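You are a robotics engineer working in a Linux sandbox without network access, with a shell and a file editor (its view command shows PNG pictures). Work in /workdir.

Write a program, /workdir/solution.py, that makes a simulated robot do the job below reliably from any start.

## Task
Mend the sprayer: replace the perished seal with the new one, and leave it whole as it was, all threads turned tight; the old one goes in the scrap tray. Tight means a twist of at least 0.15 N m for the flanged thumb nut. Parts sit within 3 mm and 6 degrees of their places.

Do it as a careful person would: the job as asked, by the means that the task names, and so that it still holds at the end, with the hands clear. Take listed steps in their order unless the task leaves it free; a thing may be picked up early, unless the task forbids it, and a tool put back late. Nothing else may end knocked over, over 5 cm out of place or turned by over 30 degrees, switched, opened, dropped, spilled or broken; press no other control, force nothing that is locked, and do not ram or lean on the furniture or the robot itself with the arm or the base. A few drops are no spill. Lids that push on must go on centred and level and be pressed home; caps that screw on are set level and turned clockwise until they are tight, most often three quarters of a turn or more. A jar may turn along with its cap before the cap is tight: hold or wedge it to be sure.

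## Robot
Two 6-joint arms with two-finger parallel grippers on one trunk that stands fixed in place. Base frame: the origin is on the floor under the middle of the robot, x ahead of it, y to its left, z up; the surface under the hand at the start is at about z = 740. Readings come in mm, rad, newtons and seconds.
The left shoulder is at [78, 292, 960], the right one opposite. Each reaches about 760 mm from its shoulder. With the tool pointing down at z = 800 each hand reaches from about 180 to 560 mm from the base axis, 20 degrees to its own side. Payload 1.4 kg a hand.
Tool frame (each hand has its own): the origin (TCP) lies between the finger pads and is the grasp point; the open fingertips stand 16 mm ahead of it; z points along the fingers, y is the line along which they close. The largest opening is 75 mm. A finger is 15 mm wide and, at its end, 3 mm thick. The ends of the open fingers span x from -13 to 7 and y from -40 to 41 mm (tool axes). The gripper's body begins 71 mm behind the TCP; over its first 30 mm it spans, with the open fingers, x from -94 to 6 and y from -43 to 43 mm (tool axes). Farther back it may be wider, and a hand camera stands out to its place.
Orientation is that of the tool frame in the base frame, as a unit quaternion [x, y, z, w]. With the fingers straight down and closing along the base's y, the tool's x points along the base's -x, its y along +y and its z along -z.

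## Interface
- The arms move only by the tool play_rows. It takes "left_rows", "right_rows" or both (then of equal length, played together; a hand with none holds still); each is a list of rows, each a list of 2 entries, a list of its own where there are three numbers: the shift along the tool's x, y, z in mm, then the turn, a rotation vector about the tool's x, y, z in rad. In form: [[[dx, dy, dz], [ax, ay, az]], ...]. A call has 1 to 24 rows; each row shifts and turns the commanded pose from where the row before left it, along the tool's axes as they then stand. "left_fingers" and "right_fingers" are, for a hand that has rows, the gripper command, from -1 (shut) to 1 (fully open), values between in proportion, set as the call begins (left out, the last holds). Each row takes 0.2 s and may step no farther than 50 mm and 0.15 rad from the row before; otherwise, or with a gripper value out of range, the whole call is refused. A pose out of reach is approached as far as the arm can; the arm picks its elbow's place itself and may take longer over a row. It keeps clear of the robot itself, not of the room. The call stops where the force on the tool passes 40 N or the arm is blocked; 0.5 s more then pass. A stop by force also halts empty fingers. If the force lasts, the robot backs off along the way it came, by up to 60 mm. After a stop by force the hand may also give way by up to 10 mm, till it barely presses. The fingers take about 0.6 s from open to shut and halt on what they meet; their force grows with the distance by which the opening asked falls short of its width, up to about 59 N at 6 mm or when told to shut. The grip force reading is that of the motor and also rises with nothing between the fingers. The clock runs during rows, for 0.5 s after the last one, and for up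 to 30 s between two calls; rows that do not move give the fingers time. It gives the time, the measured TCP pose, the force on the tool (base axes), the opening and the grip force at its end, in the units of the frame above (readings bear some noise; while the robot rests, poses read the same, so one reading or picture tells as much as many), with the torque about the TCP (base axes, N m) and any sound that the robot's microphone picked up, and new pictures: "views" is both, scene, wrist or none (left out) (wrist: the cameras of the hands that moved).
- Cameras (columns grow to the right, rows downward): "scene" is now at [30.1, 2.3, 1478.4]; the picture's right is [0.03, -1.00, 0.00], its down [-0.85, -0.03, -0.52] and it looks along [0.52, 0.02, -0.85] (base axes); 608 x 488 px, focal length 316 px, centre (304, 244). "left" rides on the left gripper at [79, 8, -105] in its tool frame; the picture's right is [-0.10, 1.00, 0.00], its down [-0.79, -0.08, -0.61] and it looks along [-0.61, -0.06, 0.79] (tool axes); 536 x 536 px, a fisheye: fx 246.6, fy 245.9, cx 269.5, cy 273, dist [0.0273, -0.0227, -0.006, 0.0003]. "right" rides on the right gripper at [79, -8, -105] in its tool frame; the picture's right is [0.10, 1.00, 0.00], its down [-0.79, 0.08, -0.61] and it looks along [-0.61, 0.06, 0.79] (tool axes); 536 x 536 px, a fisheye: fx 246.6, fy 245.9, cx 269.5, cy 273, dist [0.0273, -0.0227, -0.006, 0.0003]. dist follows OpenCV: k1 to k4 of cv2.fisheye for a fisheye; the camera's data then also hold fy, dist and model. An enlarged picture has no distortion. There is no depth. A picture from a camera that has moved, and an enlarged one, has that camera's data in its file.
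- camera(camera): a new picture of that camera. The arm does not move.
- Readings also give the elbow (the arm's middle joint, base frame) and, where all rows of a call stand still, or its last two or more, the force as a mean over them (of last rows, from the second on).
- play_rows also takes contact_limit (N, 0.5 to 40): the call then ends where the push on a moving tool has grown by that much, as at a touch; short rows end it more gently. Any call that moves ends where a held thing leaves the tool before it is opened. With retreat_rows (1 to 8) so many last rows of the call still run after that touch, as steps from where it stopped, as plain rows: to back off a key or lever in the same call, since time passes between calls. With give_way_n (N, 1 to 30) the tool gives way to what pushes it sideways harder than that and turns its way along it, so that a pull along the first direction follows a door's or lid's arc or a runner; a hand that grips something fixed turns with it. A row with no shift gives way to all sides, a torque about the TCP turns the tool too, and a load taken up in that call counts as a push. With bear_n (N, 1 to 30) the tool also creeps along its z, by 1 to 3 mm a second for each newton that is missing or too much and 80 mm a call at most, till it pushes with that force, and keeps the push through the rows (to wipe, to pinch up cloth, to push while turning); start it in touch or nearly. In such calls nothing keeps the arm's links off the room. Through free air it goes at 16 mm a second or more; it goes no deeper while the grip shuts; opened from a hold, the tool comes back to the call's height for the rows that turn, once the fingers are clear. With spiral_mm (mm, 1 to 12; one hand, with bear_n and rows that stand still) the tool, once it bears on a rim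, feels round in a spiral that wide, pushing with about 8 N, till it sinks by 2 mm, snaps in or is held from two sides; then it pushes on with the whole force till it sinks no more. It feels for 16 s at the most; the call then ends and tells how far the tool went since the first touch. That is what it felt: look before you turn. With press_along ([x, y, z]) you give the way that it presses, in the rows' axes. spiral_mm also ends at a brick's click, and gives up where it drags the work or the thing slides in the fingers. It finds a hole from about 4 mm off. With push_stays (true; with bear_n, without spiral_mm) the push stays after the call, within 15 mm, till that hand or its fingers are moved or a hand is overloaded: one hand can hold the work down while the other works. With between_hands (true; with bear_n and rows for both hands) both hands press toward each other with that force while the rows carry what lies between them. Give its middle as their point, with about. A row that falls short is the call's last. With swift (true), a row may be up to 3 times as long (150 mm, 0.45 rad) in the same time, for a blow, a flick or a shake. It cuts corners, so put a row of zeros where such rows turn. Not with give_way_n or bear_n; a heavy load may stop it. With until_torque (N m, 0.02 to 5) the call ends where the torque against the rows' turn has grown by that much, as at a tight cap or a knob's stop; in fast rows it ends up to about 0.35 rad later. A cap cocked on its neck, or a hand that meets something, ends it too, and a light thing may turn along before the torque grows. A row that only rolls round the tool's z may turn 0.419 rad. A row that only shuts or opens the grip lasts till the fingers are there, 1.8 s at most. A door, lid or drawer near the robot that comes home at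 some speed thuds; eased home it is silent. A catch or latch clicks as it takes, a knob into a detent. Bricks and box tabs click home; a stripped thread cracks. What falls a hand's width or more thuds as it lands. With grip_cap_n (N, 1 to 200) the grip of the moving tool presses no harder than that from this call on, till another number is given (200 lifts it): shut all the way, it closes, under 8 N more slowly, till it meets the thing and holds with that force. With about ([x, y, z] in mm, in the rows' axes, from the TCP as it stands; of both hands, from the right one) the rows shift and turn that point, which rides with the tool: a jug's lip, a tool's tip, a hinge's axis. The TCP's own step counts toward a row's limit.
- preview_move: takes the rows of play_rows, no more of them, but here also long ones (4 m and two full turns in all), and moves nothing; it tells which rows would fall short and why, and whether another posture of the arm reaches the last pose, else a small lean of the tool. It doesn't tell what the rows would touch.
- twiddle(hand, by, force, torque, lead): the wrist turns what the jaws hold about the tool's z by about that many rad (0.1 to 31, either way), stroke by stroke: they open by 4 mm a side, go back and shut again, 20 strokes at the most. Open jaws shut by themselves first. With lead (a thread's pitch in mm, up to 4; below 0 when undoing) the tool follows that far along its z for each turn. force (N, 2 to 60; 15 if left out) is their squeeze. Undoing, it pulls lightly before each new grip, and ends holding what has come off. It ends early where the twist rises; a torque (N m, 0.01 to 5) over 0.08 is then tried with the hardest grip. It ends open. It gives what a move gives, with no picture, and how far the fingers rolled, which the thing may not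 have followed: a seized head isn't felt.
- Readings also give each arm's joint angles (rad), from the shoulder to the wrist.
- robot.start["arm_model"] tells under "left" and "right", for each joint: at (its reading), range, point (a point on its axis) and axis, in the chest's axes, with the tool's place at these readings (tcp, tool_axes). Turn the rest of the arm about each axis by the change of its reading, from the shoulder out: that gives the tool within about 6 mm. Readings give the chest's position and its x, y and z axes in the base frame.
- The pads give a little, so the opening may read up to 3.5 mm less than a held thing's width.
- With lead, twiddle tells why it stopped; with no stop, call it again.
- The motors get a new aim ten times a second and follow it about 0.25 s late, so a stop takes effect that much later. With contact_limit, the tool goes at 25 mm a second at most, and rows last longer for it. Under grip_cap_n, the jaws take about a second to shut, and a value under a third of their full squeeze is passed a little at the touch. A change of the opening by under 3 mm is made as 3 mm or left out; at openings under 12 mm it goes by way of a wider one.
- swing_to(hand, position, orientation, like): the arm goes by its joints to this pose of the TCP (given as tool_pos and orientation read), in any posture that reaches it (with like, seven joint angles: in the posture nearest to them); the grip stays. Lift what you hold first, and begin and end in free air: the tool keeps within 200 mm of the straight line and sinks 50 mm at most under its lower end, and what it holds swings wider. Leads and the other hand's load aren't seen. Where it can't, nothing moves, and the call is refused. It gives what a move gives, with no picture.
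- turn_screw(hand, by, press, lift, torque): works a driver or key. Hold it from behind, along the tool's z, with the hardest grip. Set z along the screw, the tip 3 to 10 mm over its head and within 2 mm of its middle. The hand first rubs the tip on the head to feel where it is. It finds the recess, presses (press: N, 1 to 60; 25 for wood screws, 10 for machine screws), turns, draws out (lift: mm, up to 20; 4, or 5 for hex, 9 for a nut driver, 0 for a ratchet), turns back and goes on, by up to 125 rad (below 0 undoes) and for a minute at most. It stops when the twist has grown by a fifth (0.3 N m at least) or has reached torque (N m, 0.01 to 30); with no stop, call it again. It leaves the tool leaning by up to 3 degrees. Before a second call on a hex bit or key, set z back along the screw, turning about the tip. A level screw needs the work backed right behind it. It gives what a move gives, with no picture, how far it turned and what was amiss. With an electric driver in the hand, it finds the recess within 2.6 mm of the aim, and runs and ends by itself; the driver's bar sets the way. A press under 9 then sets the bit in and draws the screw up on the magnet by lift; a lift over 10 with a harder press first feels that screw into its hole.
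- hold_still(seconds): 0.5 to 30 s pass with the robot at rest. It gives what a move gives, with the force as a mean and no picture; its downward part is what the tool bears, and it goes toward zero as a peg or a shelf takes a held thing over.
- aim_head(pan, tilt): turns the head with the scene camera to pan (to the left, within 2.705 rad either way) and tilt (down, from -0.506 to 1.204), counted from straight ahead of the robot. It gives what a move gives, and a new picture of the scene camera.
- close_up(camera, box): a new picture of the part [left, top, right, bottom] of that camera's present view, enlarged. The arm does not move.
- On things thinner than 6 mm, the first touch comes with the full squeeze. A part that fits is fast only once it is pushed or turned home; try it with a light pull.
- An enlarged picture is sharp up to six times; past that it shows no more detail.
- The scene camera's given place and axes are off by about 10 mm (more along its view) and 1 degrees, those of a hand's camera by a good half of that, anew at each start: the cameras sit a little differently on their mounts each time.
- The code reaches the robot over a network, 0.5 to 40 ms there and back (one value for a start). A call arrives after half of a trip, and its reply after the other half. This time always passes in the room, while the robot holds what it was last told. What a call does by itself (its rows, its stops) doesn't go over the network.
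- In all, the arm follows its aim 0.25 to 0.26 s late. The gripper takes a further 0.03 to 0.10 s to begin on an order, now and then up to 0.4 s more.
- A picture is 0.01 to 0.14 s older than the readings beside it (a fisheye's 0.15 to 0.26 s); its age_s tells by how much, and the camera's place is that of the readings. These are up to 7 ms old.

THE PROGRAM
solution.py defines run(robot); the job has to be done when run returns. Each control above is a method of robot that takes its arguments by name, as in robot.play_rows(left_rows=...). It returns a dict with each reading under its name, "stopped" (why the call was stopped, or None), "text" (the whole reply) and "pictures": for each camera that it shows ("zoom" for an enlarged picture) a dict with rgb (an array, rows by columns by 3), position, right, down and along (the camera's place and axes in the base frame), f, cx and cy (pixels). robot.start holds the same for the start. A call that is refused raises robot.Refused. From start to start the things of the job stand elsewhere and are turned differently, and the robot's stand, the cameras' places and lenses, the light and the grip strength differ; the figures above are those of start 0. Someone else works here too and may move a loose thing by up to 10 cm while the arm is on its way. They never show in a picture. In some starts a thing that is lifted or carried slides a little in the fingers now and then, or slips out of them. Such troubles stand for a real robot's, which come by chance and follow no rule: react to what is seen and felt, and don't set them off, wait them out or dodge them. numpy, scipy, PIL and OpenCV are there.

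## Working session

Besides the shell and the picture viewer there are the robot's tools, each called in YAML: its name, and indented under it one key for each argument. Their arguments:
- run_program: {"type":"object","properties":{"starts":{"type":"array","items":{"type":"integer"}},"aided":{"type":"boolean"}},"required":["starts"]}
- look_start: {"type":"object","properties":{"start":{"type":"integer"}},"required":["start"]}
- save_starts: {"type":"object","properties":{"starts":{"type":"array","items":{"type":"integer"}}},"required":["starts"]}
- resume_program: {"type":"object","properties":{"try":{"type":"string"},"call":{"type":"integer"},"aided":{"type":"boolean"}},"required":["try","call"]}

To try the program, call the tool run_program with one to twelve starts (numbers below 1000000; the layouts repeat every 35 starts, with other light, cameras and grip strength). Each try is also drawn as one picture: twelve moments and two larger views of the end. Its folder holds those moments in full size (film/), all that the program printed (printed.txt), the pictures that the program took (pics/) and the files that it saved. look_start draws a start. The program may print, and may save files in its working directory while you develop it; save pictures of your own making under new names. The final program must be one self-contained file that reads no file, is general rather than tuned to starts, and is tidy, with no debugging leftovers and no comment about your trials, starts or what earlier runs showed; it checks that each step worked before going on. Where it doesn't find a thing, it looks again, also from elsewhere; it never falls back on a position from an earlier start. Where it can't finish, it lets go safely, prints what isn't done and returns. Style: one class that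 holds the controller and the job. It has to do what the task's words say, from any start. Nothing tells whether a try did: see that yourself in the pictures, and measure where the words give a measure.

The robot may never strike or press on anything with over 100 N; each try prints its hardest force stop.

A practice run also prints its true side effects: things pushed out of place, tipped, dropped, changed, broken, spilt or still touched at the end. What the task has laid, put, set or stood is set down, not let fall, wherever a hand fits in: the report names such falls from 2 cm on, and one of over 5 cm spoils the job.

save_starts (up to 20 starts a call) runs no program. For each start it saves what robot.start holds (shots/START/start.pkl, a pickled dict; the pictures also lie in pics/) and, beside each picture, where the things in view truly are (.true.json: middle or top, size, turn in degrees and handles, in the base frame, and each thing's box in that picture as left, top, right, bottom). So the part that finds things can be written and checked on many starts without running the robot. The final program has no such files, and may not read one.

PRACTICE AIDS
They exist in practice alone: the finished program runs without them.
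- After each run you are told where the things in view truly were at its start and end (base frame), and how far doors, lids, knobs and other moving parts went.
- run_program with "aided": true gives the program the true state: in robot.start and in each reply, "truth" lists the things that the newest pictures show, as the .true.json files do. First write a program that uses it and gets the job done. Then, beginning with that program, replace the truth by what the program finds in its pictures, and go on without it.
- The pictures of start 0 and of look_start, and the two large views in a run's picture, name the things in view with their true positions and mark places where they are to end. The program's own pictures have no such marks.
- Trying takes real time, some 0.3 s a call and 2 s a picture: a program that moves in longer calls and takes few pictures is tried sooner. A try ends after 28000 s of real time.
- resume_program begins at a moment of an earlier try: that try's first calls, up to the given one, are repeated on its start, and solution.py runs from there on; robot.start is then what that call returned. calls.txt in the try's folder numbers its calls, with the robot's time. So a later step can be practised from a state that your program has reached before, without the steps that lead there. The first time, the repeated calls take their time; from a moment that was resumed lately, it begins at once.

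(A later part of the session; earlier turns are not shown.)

```bash
cd /workdir && cat src/a_head.py src/a_parts.py src/b_core.py
```

```text
"""Mend the sprayer: strip the valve, scrap the perished seal, rebuild it on the new one.

Lengths are in mm and poses are 4 x 4 matrices. The bench frame has its origin on the
table under the valve's stem, z up and -y along the valve's handle.
"""
from contextlib import suppress

import cv2
import numpy as np
from scipy.optimize import least_squares
from scipy.spatial.transform import Rotation

UP = np.array([0.0, 0.0, 1.0])
STILL = [[0, 0, 0], [0, 0, 0]]
HANDS = ("left", "right")
SIDE = {"left": 1, "right": -1}
JOINTS = [0, 1, 3, 4, 5, 6]  # of the seven readings, those that move
TABLE_Z = 740.0
PLATFORM_X = 180.0  # the front edge of the robot's own platform
STEM_TOP = 139.0
THREAD_TOP = 131.3  # the height of the nut's foot as its thread takes
PITCH = 1.25
TIGHT = 0.3  # N m: twice what is asked, as the joints' friction shows in the reading
HARD_GRIP = 55
STEEP = np.cos(0.35)  # a part that is tilted more is not threaded on the stem
ABOVE_SEAL = ("strainer", "face", "ring", "nut")
PLATE = (55.0, 85.1)  # half sizes of the stand's foot

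# In the tool's frame: the edges of an open finger (corners, spacing of points), the point where
# the fingers pinch, their end, and the hand's camera.
FINGER_OUTLINE = (
    ([(7, 39.0, 12.6), (7, 39.73, 10.22), (7, 40.84, 4.12), (7, 42.37, -4.32), (7, 43.81, -11.98)], 2.0),
    ([(7, 38.0, 13.4), (7, 38.8, 13.4)], 0.2),
    ([(3.6, 37.5, 16.2), (-4.5, 37.5, 16.25)], 1.0),
    ([(-6.6, 37.5, 15.5), (-12.55, 37.5, 9.12), (-18.87, 37.5, 2.11), (-22.9, 37.5, -3.66)], 1.5),
)
PINCH = np.array([1.0, 0.0, 13.0])
FINGERTIP = np.array([3.0, 0.0, 16.3])
CAMERA = np.array([79.0, 0.0, -105.0])

# Heights count from a part's foot. seat: where the foot belongs on the stem. circles: edges, as
# (radius, height). tubes: the body, as (inner, outer, bottom, top). patch: a circle on which it
# has its tint, log(red / green) and log(blue / green). grip: the fingertips' height, the width
# there and the squeeze. least: the smallest opening that this grip may read. askew: the ways in
# which a fallen part can hang on the stem, as (tilt, offset, height).
SEAL = dict(
    seat=82, radius=22.5, height=10, grip=(2.5, 45, 14), least=40.5, soft=True, patch=(14, 10),
    circles=[(22.4, 9.55), (22.35, 0.2), (5.02, 8.85), (6.2, 10.1)], tubes=[(5, 22.4, 0, 9.5)])
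PARTS = {
    "old seal": dict(SEAL, tint=(0.27, -0.28)),
    "new seal": dict(SEAL, tint=(-1.08, -0.75)),
    "strainer": dict(
        seat=92, radius=24.5, height=12, grip=(2.5, 49, 16), least=45.5, patch=(15, 12), tint=(0.0, -0.04),
        circles=[(24.05, 12), (24.4, 0.3), (21, 12), (9, 12), (5.02, 10.8), (6.2, 12)],
        tubes=[(5, 24.3, 0, 11.6)]),
    "face": dict(
        seat=104, radius=26.5, height=20, grip=(13, 40, 18), least=36.5, patch=(11, 20), tint=(0.02, -0.07),
        circles=[(26.5, 9.25), (26.5, 0.25), (20, 19.74), (19.97, 10.2), (5.02, 19.02), (6.25, 20.2)],
        tubes=[(5, 26.5, 0, 9.3), (5, 20, 9, 19.7)]),
    "ring": dict(
        seat=114, radius=29, height=10, grip=(2.5, 58, 25), least=24, soft=True, patch=(25.5, 10), tint=(-0.95, 0.78),
        circles=[(29, 9.3), (29, 0.22), (20.76, 8.3), (20.78, 1.03), (22.24, 9.91)],
        tubes=[(20.8, 29, 0, 9.2)], askew=[(0.25, 5, 119), (0.55, 9, 119)]),
    "nut": dict(
        seat=124, radius=23.5, height=20, grip=(7, 28, 34), least=24.5, patch=(10, 20), tint=(0.22, -1.07),
        circles=[(23.5, 0.3), (23.5, 2.2), (13.6, 19.6), (4.3, 19.1), (5.1, 19.85)],
        tubes=[(4.3, 23.5, 0, 2.4), (4.3, 14, 1.5, 19.6)], askew=[(0.55, 7, 135)]),
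    "tray": dict(radius=65, height=30, patch=(30, 4), tint=(1.5, -0.13)),
}
UPTURNED = {
    "face": dict(
        PARTS["face"], grip=(12, 53, 18), least=49.5,
        circles=[(26.5, 19.5), (26.5, 10.5), (5.02, 19.0), (6.25, 20.1)],
        tubes=[(5, 26.5, 10.7, 19.6), (5, 20, 0.3, 11)]),
    "nut": dict(
        PARTS["nut"], grip=(12, 47, 25), least=43.5,
        circles=[(23.5, 19.8), (23.5, 17.6), (4.3, 19.1), (5.24, 20)],
        tubes=[(4.3, 23.5, 17.6, 19.8), (4.3, 14, 0.4, 18.5)]),
}
VALVE_TUBES = [(-1, 25, 62, 82), (-1, 15, 45, 63), (-1, 4.45, 81, 125), (-1, 3.4, 124, STEM_TOP)]
BARE_TINTS = {0.0: (0.02, -0.08), 8.0: (0.17, -1.33)}  # the table and the spares board, by height


class Unfinished(Exception):
    """A step could not be done."""


class Dropped(Exception):
    """The held part has left the fingers."""


class SprayerJob:
    """The controller of both arms, their cameras and the job."""

    def __init__(self, robot):
        self.robot = robot
        self.now = robot.start
        chest = self.pose(np.array(self.now["chest axes"]).T, self.now["chest position"])
        self.arm = {hand: self.arm_model(self.now["arm_model"][hand], chest) for hand in HANDS}
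        self.room = self.pose(at=(0, 0, -TABLE_Z))
        self.base = {hand: self.room for hand in HANDS}
        self.offsets = {hand: np.zeros(6) for hand in HANDS}
        self.mount = {hand: np.eye(4) for hand in HANDS}
        self.trim = {hand: np.eye(4) for hand in HANDS}
        self.sightings = {hand: [] for hand in HANDS}
        self.aim = {hand: self.joints(hand) for hand in HANDS}
        play = np.array([4, 10, 10, 7, 5, 5]) * 1e-3
        self.play = {hand: np.array([-play, play]) for hand in HANDS}
        self.parts = dict(PARTS)
        self.stack = ["old seal", *ABOVE_SEAL]
        self.lying = {}
        self.held = {hand: None for hand in HANDS}
        self.hand, self.lean, self.facing, self.stroke = "left", 0.0, 0.0, (0.0, 0.0)
        self.active = self.handover = None

    # ------------------------------------------------------------------ geometry

    @staticmethod
    def pose(turn=None, at=(0, 0, 0)):
        """A pose from a rotation (matrix or rotation vector) and a position."""
        pose = np.eye(4)
        if turn is not None:
            turn = np.asarray(turn, float)
            pose[:3, :3] = turn if turn.ndim == 2 else cv2.Rodrigues(turn)[0]
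        pose[:3, 3] = at
        return pose

    @staticmethod
    def inverse(pose):
        return np.linalg.inv(pose)

    @staticmethod
    def apply(pose, points):
        return np.asarray(points, float) @ pose[:3, :3].T + pose[:3, 3]

    @staticmethod
    def unit(vectors):
        return vectors / np.maximum(np.linalg.norm(vectors, axis=-1, keepdims=True), 1e-9)

    @staticmethod
    def gap(goal, pose):
        """The shift and the turn that lead from pose to goal, as six numbers."""
        turn = Rotation.from_matrix(goal[:3, :3] @ pose[:3, :3].T).as_rotvec()
        return np.r_[goal[:3, 3] - pose[:3, 3], turn]

    def nudged(self, pose, shift=(0, 0, 0), turn=(0, 0, 0), about=None):
        """The pose turned about a point (its own origin by default) and shifted."""
        about = pose[:3, 3] if about is None else np.asarray(about, float)
        return self.pose(turn, about + shift) @ self.pose(at=-about) @ pose

    def stance(self, at, heading, lean):
        """A tool pose with the fingers down and leaning toward the heading, away from the camera."""
        turn = Rotation.from_euler("ZY", [heading, -lean]).as_matrix()
        return self.pose(turn @ np.diag([-1.0, 1.0, -1.0]), at)

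    # ------------------------------------------------------------------ kinematics

    def arm_model(self, model, chest):
        left, _, right = np.linalg.svd(np.array(model["tool_axes"]).T)
        return dict(
            at=np.array(model["at"])[JOINTS],
            range=np.array(model["range"])[JOINTS],
            points=self.apply(chest, np.array(model["point"])[JOINTS]),
            axes=self.unit(np.array(model["axis"])[JOINTS] @ chest[:3, :3].T),
            tool=chest @ self.pose(left @ right, model["tcp"]))

    def forward(self, hand, angles):
        """The tool's pose in the robot's frame and its Jacobian."""
        arm, pose, axes, points = self.arm[hand], np.eye(4), [], []
        for axis, point, angle in zip(arm["axes"], arm["points"], angles - arm["at"]):
            axes.append(pose[:3, :3] @ axis)
            points.append(self.apply(pose, point))
            joint = self.pose(axis * angle)
            joint[:3, 3] = point - joint[:3, :3] @ point
            pose = pose @ joint
        pose = pose @ arm["tool"]
        return pose, np.hstack([np.cross(axes, pose[:3, 3] - points), axes]).T

    def solve(self, hand, goal, angles):
        """Joint readings that bring the tool to a bench pose, and by how much they miss it."""
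        goal = self.inverse(self.base[hand]) @ self.inverse(self.trim[hand]) @ goal
        low, high = self.arm[hand]["range"].T
        low = np.maximum(low + 0.04, [-9, -9, 0.4, -9, -9, -9])
        weight = np.array([1, 1, 1, 200, 200, 200])
        for _ in range(40):
            pose, jacobian = self.forward(hand, angles + self.offsets[hand])
            miss = self.gap(goal, pose) * weight
            if np.linalg.norm(miss) < 0.02:
                break
            jacobian = jacobian * weight[:, None]
            step = np.linalg.solve(jacobian.T @ jacobian + 9 * np.eye(6), jacobian.T @ miss)
            angles = np.clip(angles + step * min(1, 0.3 / np.abs(step).max()), low, high - 0.04)
        return angles, np.linalg.norm(miss)

    def read_pose(self, hand):
        turn = Rotation.from_quat(self.now[hand + "_orientation"]).as_matrix()
        return self.pose(turn, self.now[hand + "_tool_pos"])

    def joints(self, hand):
        """The joint readings, sharpened with the finer reading of the tool's pose."""
        angles = np.array(self.now[hand + "_joint angles"])[JOINTS]
        pose, jacobian = self.forward(hand, angles)
        noise = np.diag([0.1] * 3 + [1e-3] * 3) ** 2 / 8e-4 ** 2
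        miss = self.gap(self.read_pose(hand), pose)
        return angles + jacobian.T @ np.linalg.solve(jacobian @ jacobian.T + noise, miss)

    def tool(self, hand):
        """Where the tool truly is in the bench frame, as far as is known."""
        return self.tool_at(hand, self.joints(hand))

    def tool_at(self, hand, angles):
        return self.trim[hand] @ self.base[hand] @ self.forward(hand, angles + self.offsets[hand])[0]

    def heading(self, hand, at):
        """The direction from the shoulder to a point."""
        away = np.asarray(at) - self.apply(self.base[hand], self.arm[hand]["points"][0])
        return np.arctan2(away[1], away[0])

    def ahead(self, hand, at):
        """How far a point lies ahead of the platform that the arms stand on."""
        return self.apply(self.inverse(self.base[hand]), at)[0] - PLATFORM_X

    def reaches(self, hand, goal):
        angles, miss = self.solve(hand, goal, self.arm[hand]["at"])
        return miss < 0.5 and angles[2] > 0.65

    def learn(self, hand, seen):
        """Take in a tool pose seen by the camera: refit the joints' offsets and the robot's stand."""
        self.sightings[hand].append((self.joints(hand), seen))
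        kept = []
        for angles, pose in reversed(self.sightings[hand]):
            if all(np.abs(angles - other).max() > 0.08 for other, _ in kept):
                kept.append((angles, pose))
        self.sightings[hand] = kept[::-1]

        def base(x):
            return self.pose(x[9] * UP, x[6:9]) @ self.room

        def misses(x):
            rows = [x / np.array([0.03, 0.03, 0.03, 0.05, 0.05, 0.05, 15, 15, 2, 0.04])]
            for angles, pose in kept:
                miss = self.gap(pose, base(x) @ self.forward(hand, angles + x[:6])[0])
                rows.append(miss / np.array([0.8] * 3 + [0.006] * 3))
            return np.concatenate(rows)

        x = least_squares(misses, np.zeros(10), x_scale=[0.01] * 6 + [4] * 3 + [0.01], max_nfev=6).x
        self.offsets[hand], self.base[hand], self.trim[hand] = x[:6], base(x), np.eye(4)
        self.trim[hand] = self.pose(at=seen[:3, 3] - self.tool(hand)[:3, 3])

    # ------------------------------------------------------------------ motion

    def call(self, name, **arguments):
        reply = getattr(self.robot, name)(**arguments)
        if "left_tool_pos" in reply:
            self.now = reply
        return reply

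    def play_rows(self, hand, rows, **options):
        for first in range(0, len(rows), 24):
            reply = self.call("play_rows", **{hand + "_rows": rows[first:first + 24]}, **options)
            short = "out of reach" in reply["text"]
            if short or reply["stopped"]:
                self.aim[hand] = self.joints(hand) + short * self.play[hand].mean(0)
            if self.held[hand] and reply[hand + "_grip_width"] < self.parts[self.held[hand][0]]["least"] - 6:
                raise Dropped
            if short or reply["stopped"]:
                return False
        return True

    @staticmethod
    def row(pose, way):
        """A shift and a turn as a row, which counts along the tool's axes."""
        return (np.reshape(way, (2, 3)) @ pose[:3, :3]).tolist()

    def follow(self, hand, path, free=True, **options):
        """Lead the tool through bench poses, one a row, pulling each joint across its play."""
        angles = anchor = self.joints(hand)
        play, last, rows = self.play[hand], self.forward(hand, self.aim[hand])[0], []
        for goal in path:
            angles, miss = self.solve(hand, goal, angles)
            if miss > 30:
                raise Unfinished(f"a place is out of the {hand} arm's reach")
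            anchor = np.clip(anchor, angles - 0.004, angles + 0.004)
            way = (angles - anchor) / 0.004
            shares = np.array([1 - way, 1 + way]) / 2
            self.aim[hand] = angles + (shares * play).sum(0)
            whole = self.gap(self.forward(hand, self.aim[hand])[0], last)
            parts = int(np.ceil(max(np.linalg.norm(whole[:3]) / 48, np.linalg.norm(whole[3:]) / 0.145, 1)))
            for _ in range(parts):
                rows.append(self.row(last, whole / parts))
                last = self.nudged(last, whole[:3] / parts, whole[3:] / parts)
        if not self.play_rows(hand, rows, **options):
            return False
        if free:
            play += 0.4 * shares * np.clip(angles - self.joints(hand), -0.02, 0.02)
            np.clip(play, -0.05, 0.05, out=play)
        return True

    def clear_of_body(self, hand, *goals):
        """Whether the arm keeps off the robot's own body on a way through these poses."""
        poses = [self.aim[hand]] + [self.solve(hand, goal, self.arm[hand]["at"])[0] for goal in goals]
        poses = [self.forward(hand, angles)[0] for angles in poses]
        rows = [self.row(last, self.gap(pose, last)) for last, pose in zip(poses, poses[1:])]
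        return "robot's body" not in self.call("preview_move", **{hand + "_rows": rows})["text"]

    def bearing(self, hand, tool):
        """The direction that a tool pose faces, within half a turn of the arm's own."""
        own = self.heading(hand, tool[:3, 3])
        return own + (np.arctan2(-tool[0, 1], tool[1, 1]) - own + np.pi) % (2 * np.pi) - np.pi

    def line_of_poses(self, hand, start, goal, speed):
        """Poses from start to goal at up to speed mm a row, easing in and out."""
< truncated lines 313-439 >
...hape, pose, reach):
        """Pair the shape's visible edge points with the picture's edges within reach mm."""
        points, tangents = shape(self.apply(self.inverse(pose), view["eye"]))
        points, tangents = self.apply(pose, points), tangents @ pose[:3, :3].T
        pixels = self.project(view, points)
        keep = self.shows(view, pixels)
        for place, tubes, boxes in view["solids"]:
            local = self.inverse(view["pose"] @ place)
            keep &= ~self.hidden(self.apply(local, points), self.apply(local, view["eye"]), tubes, boxes)
        if keep.sum() < 3:
            return None
        points, pixels = points[keep], pixels[keep]
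        along = self.unit(self.project(view, points + 0.2 * tangents[keep]) - pixels)
        normals = along[:, ::-1] * [-1, 1]
        reach = max(1.5, reach * view["f"][0] / np.linalg.norm(points.mean(0) - view["eye"]))
        offsets, strength = self.edge_offsets(view, pixels, normals, reach)
        slopes = np.stack([((self.project(view, points + 0.1 * axis) - pixels) * normals).sum(1) * 10
                           for axis in np.eye(3)], 1)
        return points, slopes, offsets, np.clip((strength - 1.5) / 5, 0, 1), np.full(len(points), reach / 3)

    def fit(self, views, shape, pose, reaches, middle=(0, 0, 0), doubt=(30, 30, 30, 0.2, 0.2, 0.2), prior=None):
        """Refine a shape's pose on the edges; gives the pose and the share of edge points that agree."""
        prior = pose if prior is None else prior
        stiffness, centre = np.diag(1 / np.square(doubt, dtype=float)), self.pose(at=middle)
        for reach in reaches:
            pairs = [pair for pair in (self.match(view, shape, pose, reach) for view in views) if pair]
            if not pairs:
                return pose, 0.0
            points, slopes, offsets, trust, spread = map(np.concatenate, zip(*pairs))
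            pivot = self.apply(pose, middle)
            jacobian = np.hstack([slopes, np.cross(points - pivot, slopes)])
            pull, step = stiffness @ self.gap(prior @ centre, pose @ centre), np.zeros(6)
            for _ in range(6):
                weight = trust / (1 + ((offsets - jacobian @ step) / spread) ** 2) ** 2 / (2 * spread) ** 2
                step = np.linalg.solve(stiffness + jacobian.T @ (jacobian * weight[:, None]),
                                       pull + jacobian.T @ (weight * offsets))
            pose = self.nudged(pose, step[:3], step[3:], pivot)
        return pose, float(np.mean((np.abs(offsets - jacobian @ step) < 2 * spread) * (trust > 0.2)))

    @staticmethod
    def edge_field(view, blur):
        """The direction of the edges at each pixel (as a doubled angle), whatever their contrast."""
        image = np.sqrt(view["image"] + 10)
        gx, gy = cv2.Sobel(image, cv2.CV_32F, 1, 0) / 8, cv2.Sobel(image, cv2.CV_32F, 0, 1) / 8
        xx, xy, yy = (gx * gx).mean(2), (gx * gy).mean(2), (gy * gy).mean(2)
        return cv2.GaussianBlur(np.dstack([xx - yy, 2 * xy]) / (xx + yy + 0.04)[..., None], (0, 0), blur)

    def agreement(self, view, field, points, tangents):
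        """For each row of edge points, how well the picture's edges run along them."""
        pixels = self.project(view, points)
        u, v = np.moveaxis(self.unit(self.project(view, points + 0.5 * tangents) - pixels), -1, 0)
        edges = self.sample(field, pixels)
        return ((edges[..., 0] * (v * v - u * u) - edges[..., 1] * 2 * u * v) * self.shows(view, pixels)).mean(1)

    def sweep(self, view, shape, poses, middle, span, step, keep=4):
        """Swing each pose about the camera by up to span rad; gives the poses that suit the edges best."""
        field, eye, found = self.edge_field(view, max(1.0, 0.6 * step * view["f"][0])), view["eye"], []
        grid = np.arange(-span, span + 1e-9, step)
        for pose in poses:
            points, tangents = shape(self.apply(self.inverse(pose), eye))
            sight = self.unit(self.apply(pose, middle) - eye)
            across = self.unit(np.cross(sight, view["pose"][:3, 1]))
            turns = (grid[:, None, None] * across + grid[:, None] * np.cross(sight, across)).reshape(-1, 3)
            swings = Rotation.from_rotvec(turns).as_matrix().transpose(0, 2, 1)
            merit = self.agreement(view, field, (self.apply(pose, points) - eye) @ swings + eye,
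                                   tangents @ pose[:3, :3].T @ swings)
            found.append((merit.max(), self.nudged(pose, turn=turns[merit.argmax()], about=eye)))
        return [pose for _, pose in sorted(found, key=lambda item: -item[0])[:keep]]

    # ------------------------------------------------------------------ shapes

    @staticmethod
    def circle(radius, z, centre=(0, 0)):
        angles = np.linspace(0, 2 * np.pi, int(12 + 2.5 * radius), endpoint=False)
        cos, sin = np.cos(angles), np.sin(angles)
        return (np.stack([centre[0] + radius * cos, centre[1] + radius * sin, z + 0 * cos], 1),
                np.stack([-sin, cos, 0 * cos], 1))

    def line(self, start, end, spacing):
        start, way = np.asarray(start, float), np.subtract(end, start)
        count = max(1, int(np.linalg.norm(way) / spacing))
        return start + ((np.arange(count) + 0.5) / count)[:, None] * way, np.tile(self.unit(way), (count, 1))

    def rod(self, start, end, radius, eye, spacing):
        """The two outlines of a cylinder."""
        axis = self.unit(np.subtract(end, start))
        toward = eye - start - axis * (axis @ (eye - start))
        cos = min(1.0, radius / np.linalg.norm(toward))
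        toward = self.unit(toward)
        sides = [radius * (cos * toward + s * np.sqrt(1 - cos * cos) * np.cross(axis, toward)) for s in (-1, 1)]
        return [self.line(start + side, end + side, spacing) for side in sides]

    def hidden(self, points, eye, tubes=(), boxes=()):
        """Which points a tube about z (radii, heights) or a box hides from the eye."""
        steps = np.r_[np.arange(0.7, 12, 0.7), np.arange(12, 40, 1.5), np.arange(40, 170, 3.0)]
        rays = points[:, None] + steps[:, None] * self.unit(eye - points)[:, None]
        radius, z = np.hypot(rays[..., 0], rays[..., 1]), rays[..., 2]
        inside = np.zeros(radius.shape, bool)
        for inner, outer, bottom, top in tubes:
            inside |= (radius > inner + 0.4) & (radius < outer - 0.4) & (z > bottom + 0.4) & (z < top - 0.4)
        for low, high in boxes:
            inside |= ((rays > low) & (rays < high)).all(-1)
        return inside.any(1)

    def visible(self, edges, eye, tubes=(), boxes=()):
        points, tangents = (np.vstack(column) for column in zip(*edges))
        keep = ~self.hidden(points, eye, tubes, boxes)
        return points[keep], tangents[keep]

    def finger_shape(self, eye):
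        """The outline of the fully open fingertips in the tool's frame."""
        edges = [self.line(np.multiply(start, (1, side, 1)), np.multiply(end, (1, side, 1)), spacing)
                 for outline, spacing in FINGER_OUTLINE for start, end in zip(outline, outline[1:])
                 for side in (-1, 1)]
        return self.visible(edges, eye)

    @staticmethod
    def hand_boxes(opening):
        """Boxes in the tool's frame that hold the fingers and the gripper's body."""
        boxes = [((-95, -45, -150), (8, 45, -68))]
        for back, top, bottom, thick in ((-10, 8, 16.5, 4), (-24, -4, 10, 6), (-45, -24, -4, 12), (-95, -90, -24, 28)):
            inner, outer = opening / 2 + 0.5, opening / 2 + thick
            boxes += [((back, inner, top), (7.5, outer, bottom)), ((back, -outer, top), (7.5, -inner, bottom))]
        return boxes

    def part_edges(self, name, z=0.0):
        part = self.parts[name]
        return ([self.circle(radius, z + height) for radius, height in part["circles"]],
                [(inner, outer, z + bottom, z + top) for inner, outer, bottom, top in part["tubes"]])

    def part_shape(self, name, blocked=(), squash=1.0):
        """The shape of a part that stands on z = 0, squashed along y and partly hidden by further tubes."""
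        edges, tubes = self.part_edges(name)
        scale = np.array([1, squash, 1])
        return lambda eye: [column * scale for column in self.visible(edges, eye / scale, [*tubes, *blocked])]

    def stand_shape(self, eye):
        """The shape of the stand with the parts that are on it now."""
        edges, tubes = [self.circle(2.96, STEM_TOP), self.circle(4.45, 125.3)], list(VALVE_TUBES)
        edges += self.rod(84 * UP, 124 * UP, 4.45, eye, 1.5) + self.rod(126 * UP, 137.5 * UP, 3.95, eye, 1.0)
        if not self.stack:
            edges.append(self.circle(25, 82))
        for axis, (half, other) in enumerate((PLATE, PLATE[::-1])):
            for side in (-1, 1):
                out, along = side * np.eye(3)[axis], (other - 5) * np.eye(3)[1 - axis]
                middle = out * (half - 0.2) + UP * (4.2 if eye @ out > half else 11.7)
                edges.append(self.line(middle - along, middle + along, 5.0))
        edges += [self.circle(5.15, 15.4, (x, y)) for x in (-42.25, 42.25) for y in (-72.25, 72.25)]
        for name in self.stack:
            more, solid = self.part_edges(name, self.parts[name]["seat"])
            edges, tubes = edges + more, tubes + solid
        handle = self.rod(np.array([0, -65, 39.8]), np.array([0, -122, 30.6]), 12.7, eye, 5.0)
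        block = ((-22, -25, 0), (22, 25, 45))
        pieces = (self.visible(edges, eye, tubes, [block, ((-12, -127, 20), (12, -14, 55))]),
                  self.visible(handle, eye, tubes, [block]))
        return tuple(np.vstack(column) for column in zip(*pieces))

    # ------------------------------------------------------------------ finding the stand

    def top_view(self, view, x, y, z):
        """The picture as seen from straight above, on the grid x by y at height z, and what of it is shown."""
        points = np.stack([*np.meshgrid(x, y, indexing="ij"), np.full((len(x), len(y)), float(z))], -1)
        pixels = self.project(view, points)
        return self.sample(view["image"], pixels), self.shows(view, pixels)

    def dark_plates(self, view):
        """The likeliest places and turns of the stand's plate, a dark oblong on a light table."""
        x, y = np.arange(250, 720, 4.0), np.arange(-500, 500, 4.0)
        light = np.log(self.top_view(view, x, y, 10)[0].mean(2) + 15)
        u, v = np.meshgrid(*[np.arange(-132, 133, 4.0)] * 2, indexing="ij")
        yaws, merits = np.arange(0, np.pi, np.pi / 18), []
        for yaw in yaws:
            a, b = u * np.cos(yaw) + v * np.sin(yaw), v * np.cos(yaw) - u * np.sin(yaw)
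            within = np.abs(a) < PLATE[0], np.abs(b) < PLATE[1]
            zones = [within[0] & within[1]]
            zones += [within[1] & (np.abs(s * a - PLATE[0] - 14) < 8) for s in (-1, 1)]
            zones += [within[0] & (np.abs(s * b - PLATE[1] - 14) < 8) for s in (-1, 1)]
            means = [cv2.filter2D(light, -1, zone / zone.sum()) for zone in zones]
            merits.append(np.min(means[1:], 0) + np.mean(means[1:], 0) - 2 * means[0])
        merits = np.array(merits)
        for _ in range(3):
            k, i, j = np.unravel_index(merits.argmax(), merits.shape)
            merits[:, np.hypot(x[:, None] - x[i], y - y[j]) < 100] = -np.inf
            yield np.array([x[i], y[j], 0]), yaws[k]

    def find_stand(self):
        """Find the stand with the head's camera and make it the origin of the bench frame."""
        whole, middle, doubt = self.look("scene"), 50 * UP, (30, 30, 10, 0.02, 0.02, 0.2)
        for at, yaw in self.dark_plates(whole):
            near = self.zoom("scene", whole, at + middle, 170)
            guesses = [self.pose((yaw + half + turn) * UP, at)
                       for half in (0, np.pi) for turn in (-0.2, -0.1, 0, 0.1, 0.2)]
            stand, share = max((self.fit([near], self.stand_shape, guess, (6, 4, 3, 2, 1.5), middle, doubt)
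                                for guess in self.sweep(near, self.stand_shape, guesses, middle, 0.04, 0.004)),
                               key=lambda fit: fit[1])
            if share > 0.55:
                foot = self.at_height(near, self.apply(stand, middle), middle[2]) - middle
                self.room = self.inverse(self.pose(np.arctan2(stand[1, 0], stand[0, 0]) * UP, foot)) @ self.room
                self.base = {hand: self.room for hand in HANDS}
                return True
        return False

    def find_fingers(self, hand):
        """See where the open fingertips are, which tells how the hand's camera sits on its mount."""
        tool, middle, whole = self.tool(hand), 10 * UP, self.look(hand)
        tips = self.apply(tool, middle)
        guesses = [self.nudged(tool, (tips - whole["eye"]) * k) for k in np.arange(-0.12, 0.13, 0.04)]
        views = [dict(view, solids=[]) for view in (whole, self.zoom(hand, whole, tips, 56))]
        doubt = (30, 30, 30, 0.02, 0.02, 0.02)
        seen, share = max((self.fit(views, self.finger_shape,
                                    self.nudged(tool, self.apply(guess, middle) - tips),
                                    (3, 2, 1, 1, 0.6, 0.4), middle, doubt)
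                           for guess in self.sweep(whole, self.finger_shape, guesses, middle, 0.14, 0.008)),
                          key=lambda fit: fit[1])
        if share < 0.75:
            return False
        self.mount[hand] = self.inverse(seen) @ tool @ self.mount[hand]
        return True

    def fit_stand(self, views):
        """The stand's pose in a hand's views, sought ever more widely, and the share of edges that agree."""
        middle, here, fine = 70 * UP, np.eye(4), (3, 2, 1.2, 0.8, 0.6)
        best = self.fit(views, self.stand_shape, here, fine, middle)
        sight = middle - views[0]["eye"]
        for size, span in ((0.025, 0.06), (0.08, 0.22)):
            if best[1] > 0.75:
                break
            guesses = [self.nudged(here, sight * depth, self.unit(sight) * roll + UP * yaw, middle)
                       for depth in (-size, 0, size) for roll in (-size, 0, size) for yaw in (-size, 0, size)]
            coarse = np.array([6, 5, 4, 3, 2]) * (0.3 + 9 * size)
            for guess in self.sweep(views[0], self.stand_shape, guesses, middle, span, span / 14, 6):
                guess = self.fit(views[:1], self.stand_shape, guess, coarse, middle)[0]
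                best = max(best, self.fit(views, self.stand_shape, guess, fine, middle), key=lambda fit: fit[1])
        return best

    def sight_stand(self, hand, views):
        """Correct the arm's model and a hand's views by the stand in them; tells whether it was seen."""
        stand, share = self.fit_stand(views)
        if share < 0.62:
            return False
        self.learn(hand, self.inverse(stand) @ self.tool(hand))
        for view in views:
            view["pose"] = self.inverse(stand) @ view["pose"]
            view["eye"] = view["pose"][:3, 3]
        return True
```

```bash
cd /workdir && sed -n 226,362p src/b_core.py
```

```text
        own = self.heading(hand, tool[:3, 3])
        return own + (np.arctan2(-tool[0, 1], tool[1, 1]) - own + np.pi) % (2 * np.pi) - np.pi

    def line_of_poses(self, hand, start, goal, speed):
        """Poses from start to goal at up to speed mm a row, easing in and out."""
        spin = (self.bearing(hand, goal) - self.bearing(hand, start)) * UP
        way = self.gap(self.nudged(goal, turn=-spin), start)
        length = max(np.linalg.norm(way[:3]), np.linalg.norm(way[3:] + spin) * 230)
        count = int(1.5 * length / speed + min(2, length / 4)) + 1
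        shares = (1 - np.cos(np.pi * np.arange(1, count + 1) / count)) / 2
        return [self.nudged(self.nudged(start, s * way[:3], s * way[3:]), turn=s * spin) for s in shares]

    def move(self, hand, *goals, speed=35.0, free=True):
        """Go in straight lines through poses; a grip that merely slackens is no reason to stop."""
        for _ in range(3):
            path = [self.tool(hand)]
            for goal in goals:
                path += self.line_of_poses(hand, path[-1], goal, speed)
            if self.follow(hand, path[1:], free):
                return True
            if "left the tool" not in (self.now["stopped"] or ""):
                break
            self.play_rows(hand, [STILL] * 2)
        return False

    def bend(self, hand, goal):
        """Go to a pose by turning all joints evenly, as a wide turn of the wrist needs."""
        start, end = self.joints(hand), self.solve(hand, goal, self.arm[hand]["at"])[0]
        shares = (1 - np.cos(np.linspace(0, np.pi, 25)[1:])) / 2
        return self.follow(hand, [self.tool_at(hand, start + share * (end - start)) for share in shares])

    def settle(self, hand, goal, within=0.6, speed=20.0, tries=8):
        """Go to a pose in free air and creep up on it until the readings agree."""
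        play = self.play[hand].copy()
        for _ in range(tries):
            miss = self.gap(goal, self.tool(hand))
            if np.linalg.norm(miss[:3]) < within and np.linalg.norm(miss[3:]) < 0.015 * max(1, within):
                return True
            if not self.move(hand, goal, speed=speed):
                break
        if np.linalg.norm(self.gap(goal, self.tool(hand))[:3]) < within + 2:
            return True
        self.play[hand] = play
        return False

    def fingers(self, hand, opening, force=None):
        """Set the opening, or shut with a force; gives the opening that results."""
        options = {hand + "_fingers": float(np.clip(opening / 37.5 - 1, -1, 1))}
        if force:
            options["grip_cap_n"] = force
        for _ in range(2):
            if self.play_rows(hand, [STILL] * (4 if force else 2), **options):
                break
        return self.now[hand + "_grip_width"]

    # ------------------------------------------------------------------ pictures

    def view(self, picture, hand=None):
        """A picture with its camera's pose in the bench frame."""
        left, _, right = np.linalg.svd(np.array([picture[k] for k in ("right", "down", "along")]).T)
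        camera = self.pose(left @ right, picture["position"])
        solids = []
        if hand:
            on_tool = self.mount[hand] @ self.inverse(self.read_pose(hand)) @ camera
            camera = self.tool(hand) @ on_tool
            solids.append((self.inverse(on_tool), (), self.hand_boxes(self.now[hand + "_grip_width"])))
        else:
            camera = self.room @ camera
        image = cv2.GaussianBlur(picture["rgb"].astype(np.float32), (0, 0), 0.8)
        return dict(pose=camera, eye=camera[:3, 3], image=image, dist=picture.get("dist"), solids=solids,
                    f=np.array([picture["f"], picture.get("fy", picture["f"])]),
                    centre=np.array([picture["cx"], picture["cy"]]))

    def look(self, camera):
        picture = self.call("camera", camera=camera)["pictures"][camera]
        return self.view(picture, camera if camera in HANDS else None)

    def zoom(self, camera, whole, at, radius):
        """An enlarged picture of a ball round a point, which the whole view shows."""
        height, width = whole["image"].shape[:2]
        half = np.clip(whole["f"][0] * radius / np.linalg.norm(at - whole["eye"]), 40, 130)
        half = half * np.array([width / height, 1])
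        middle = np.clip(self.project(whole, at), half, np.array([width, height]) - half)
        box = [int(v) for v in (*(middle - half), *(middle + half))]
        picture = self.call("close_up", camera=camera, box=box)["pictures"]["zoom"]
        return self.view(picture, camera if camera in HANDS else None)

    @staticmethod
    def project(view, points):
        local = (points - view["eye"]) @ view["pose"][:3, :3]
        if view["dist"] is None:
            return view["centre"] + view["f"] * local[..., :2] / np.maximum(local[..., 2:], 1e-3)
        radius = np.maximum(np.linalg.norm(local[..., :2], axis=-1, keepdims=True), 1e-9)
        angle = np.arctan2(radius, local[..., 2:])
        bent = angle * np.polyval([*view["dist"][::-1], 1], angle * angle)
        return view["centre"] + view["f"] * local[..., :2] * bent / radius

    @staticmethod
    def at_height(view, point, z):
        """Where the line of sight through a point has the height z."""
        sight = point - view["eye"]
        return view["eye"] + sight * (z - view["eye"][2]) / sight[2]

    @staticmethod
    def sample(image, pixels):
        """The image's values at pixel positions (rows by columns by 2)."""
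        pixels = (pixels - 0.5).astype(np.float32)
        return cv2.remap(image, pixels[..., 0], pixels[..., 1], cv2.INTER_LINEAR, borderMode=cv2.BORDER_REPLICATE)

    @staticmethod
    def shows(view, pixels):
        inside = ((pixels > 4) & (pixels < np.array(view["image"].shape[1::-1]) - 4)).all(-1)
        if view["dist"] is not None:
            inside &= np.linalg.norm(pixels - view["centre"], axis=-1) < 255
        return inside

    # ------------------------------------------------------------------ fitting shapes to edges

    def edge_offsets(self, view, pixels, normals, reach):
        """How far along each normal the best edge lies, in pixels, and how strong it is."""
        steps = np.arange(-reach - 1.5, reach + 1.6, 0.5)
        values = self.sample(view["image"], pixels[:, None] + steps[:, None] * normals[:, None])
        light = (values[:, 2:] + values[:, :-2]).mean(-1) / 2
        slope = np.sqrt(((values[:, 2:] - values[:, :-2]) ** 2).mean(-1) * 140 / (light + 20))
        before, middle, after, steps = slope[:, :-2], slope[:, 1:-1], slope[:, 2:], steps[2:-2]
        merit = middle * (middle >= before) * (middle > after) * np.exp(-0.5 * (steps / (0.8 * reach)) ** 2)
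        best = np.arange(len(pixels)), merit.argmax(1)
        bend = np.minimum(before[best] - 2 * middle[best] + after[best], -1e-6)
        found = merit[best] > 0
        return found * (steps[best[1]] + 0.25 * (before[best] - after[best]) / bend), found * middle[best]

    def match(self, view, shape, pose, reach):
        """Pair the shape's visible edge points with the picture's edges within reach mm."""
        points, tangents = shape(self.apply(self.inverse(pose), view["eye"]))
        points, tangents = self.apply(pose, points), tangents @ pose[:3, :3].T
        pixels = self.project(view, points)
        keep = self.shows(view, pixels)
```

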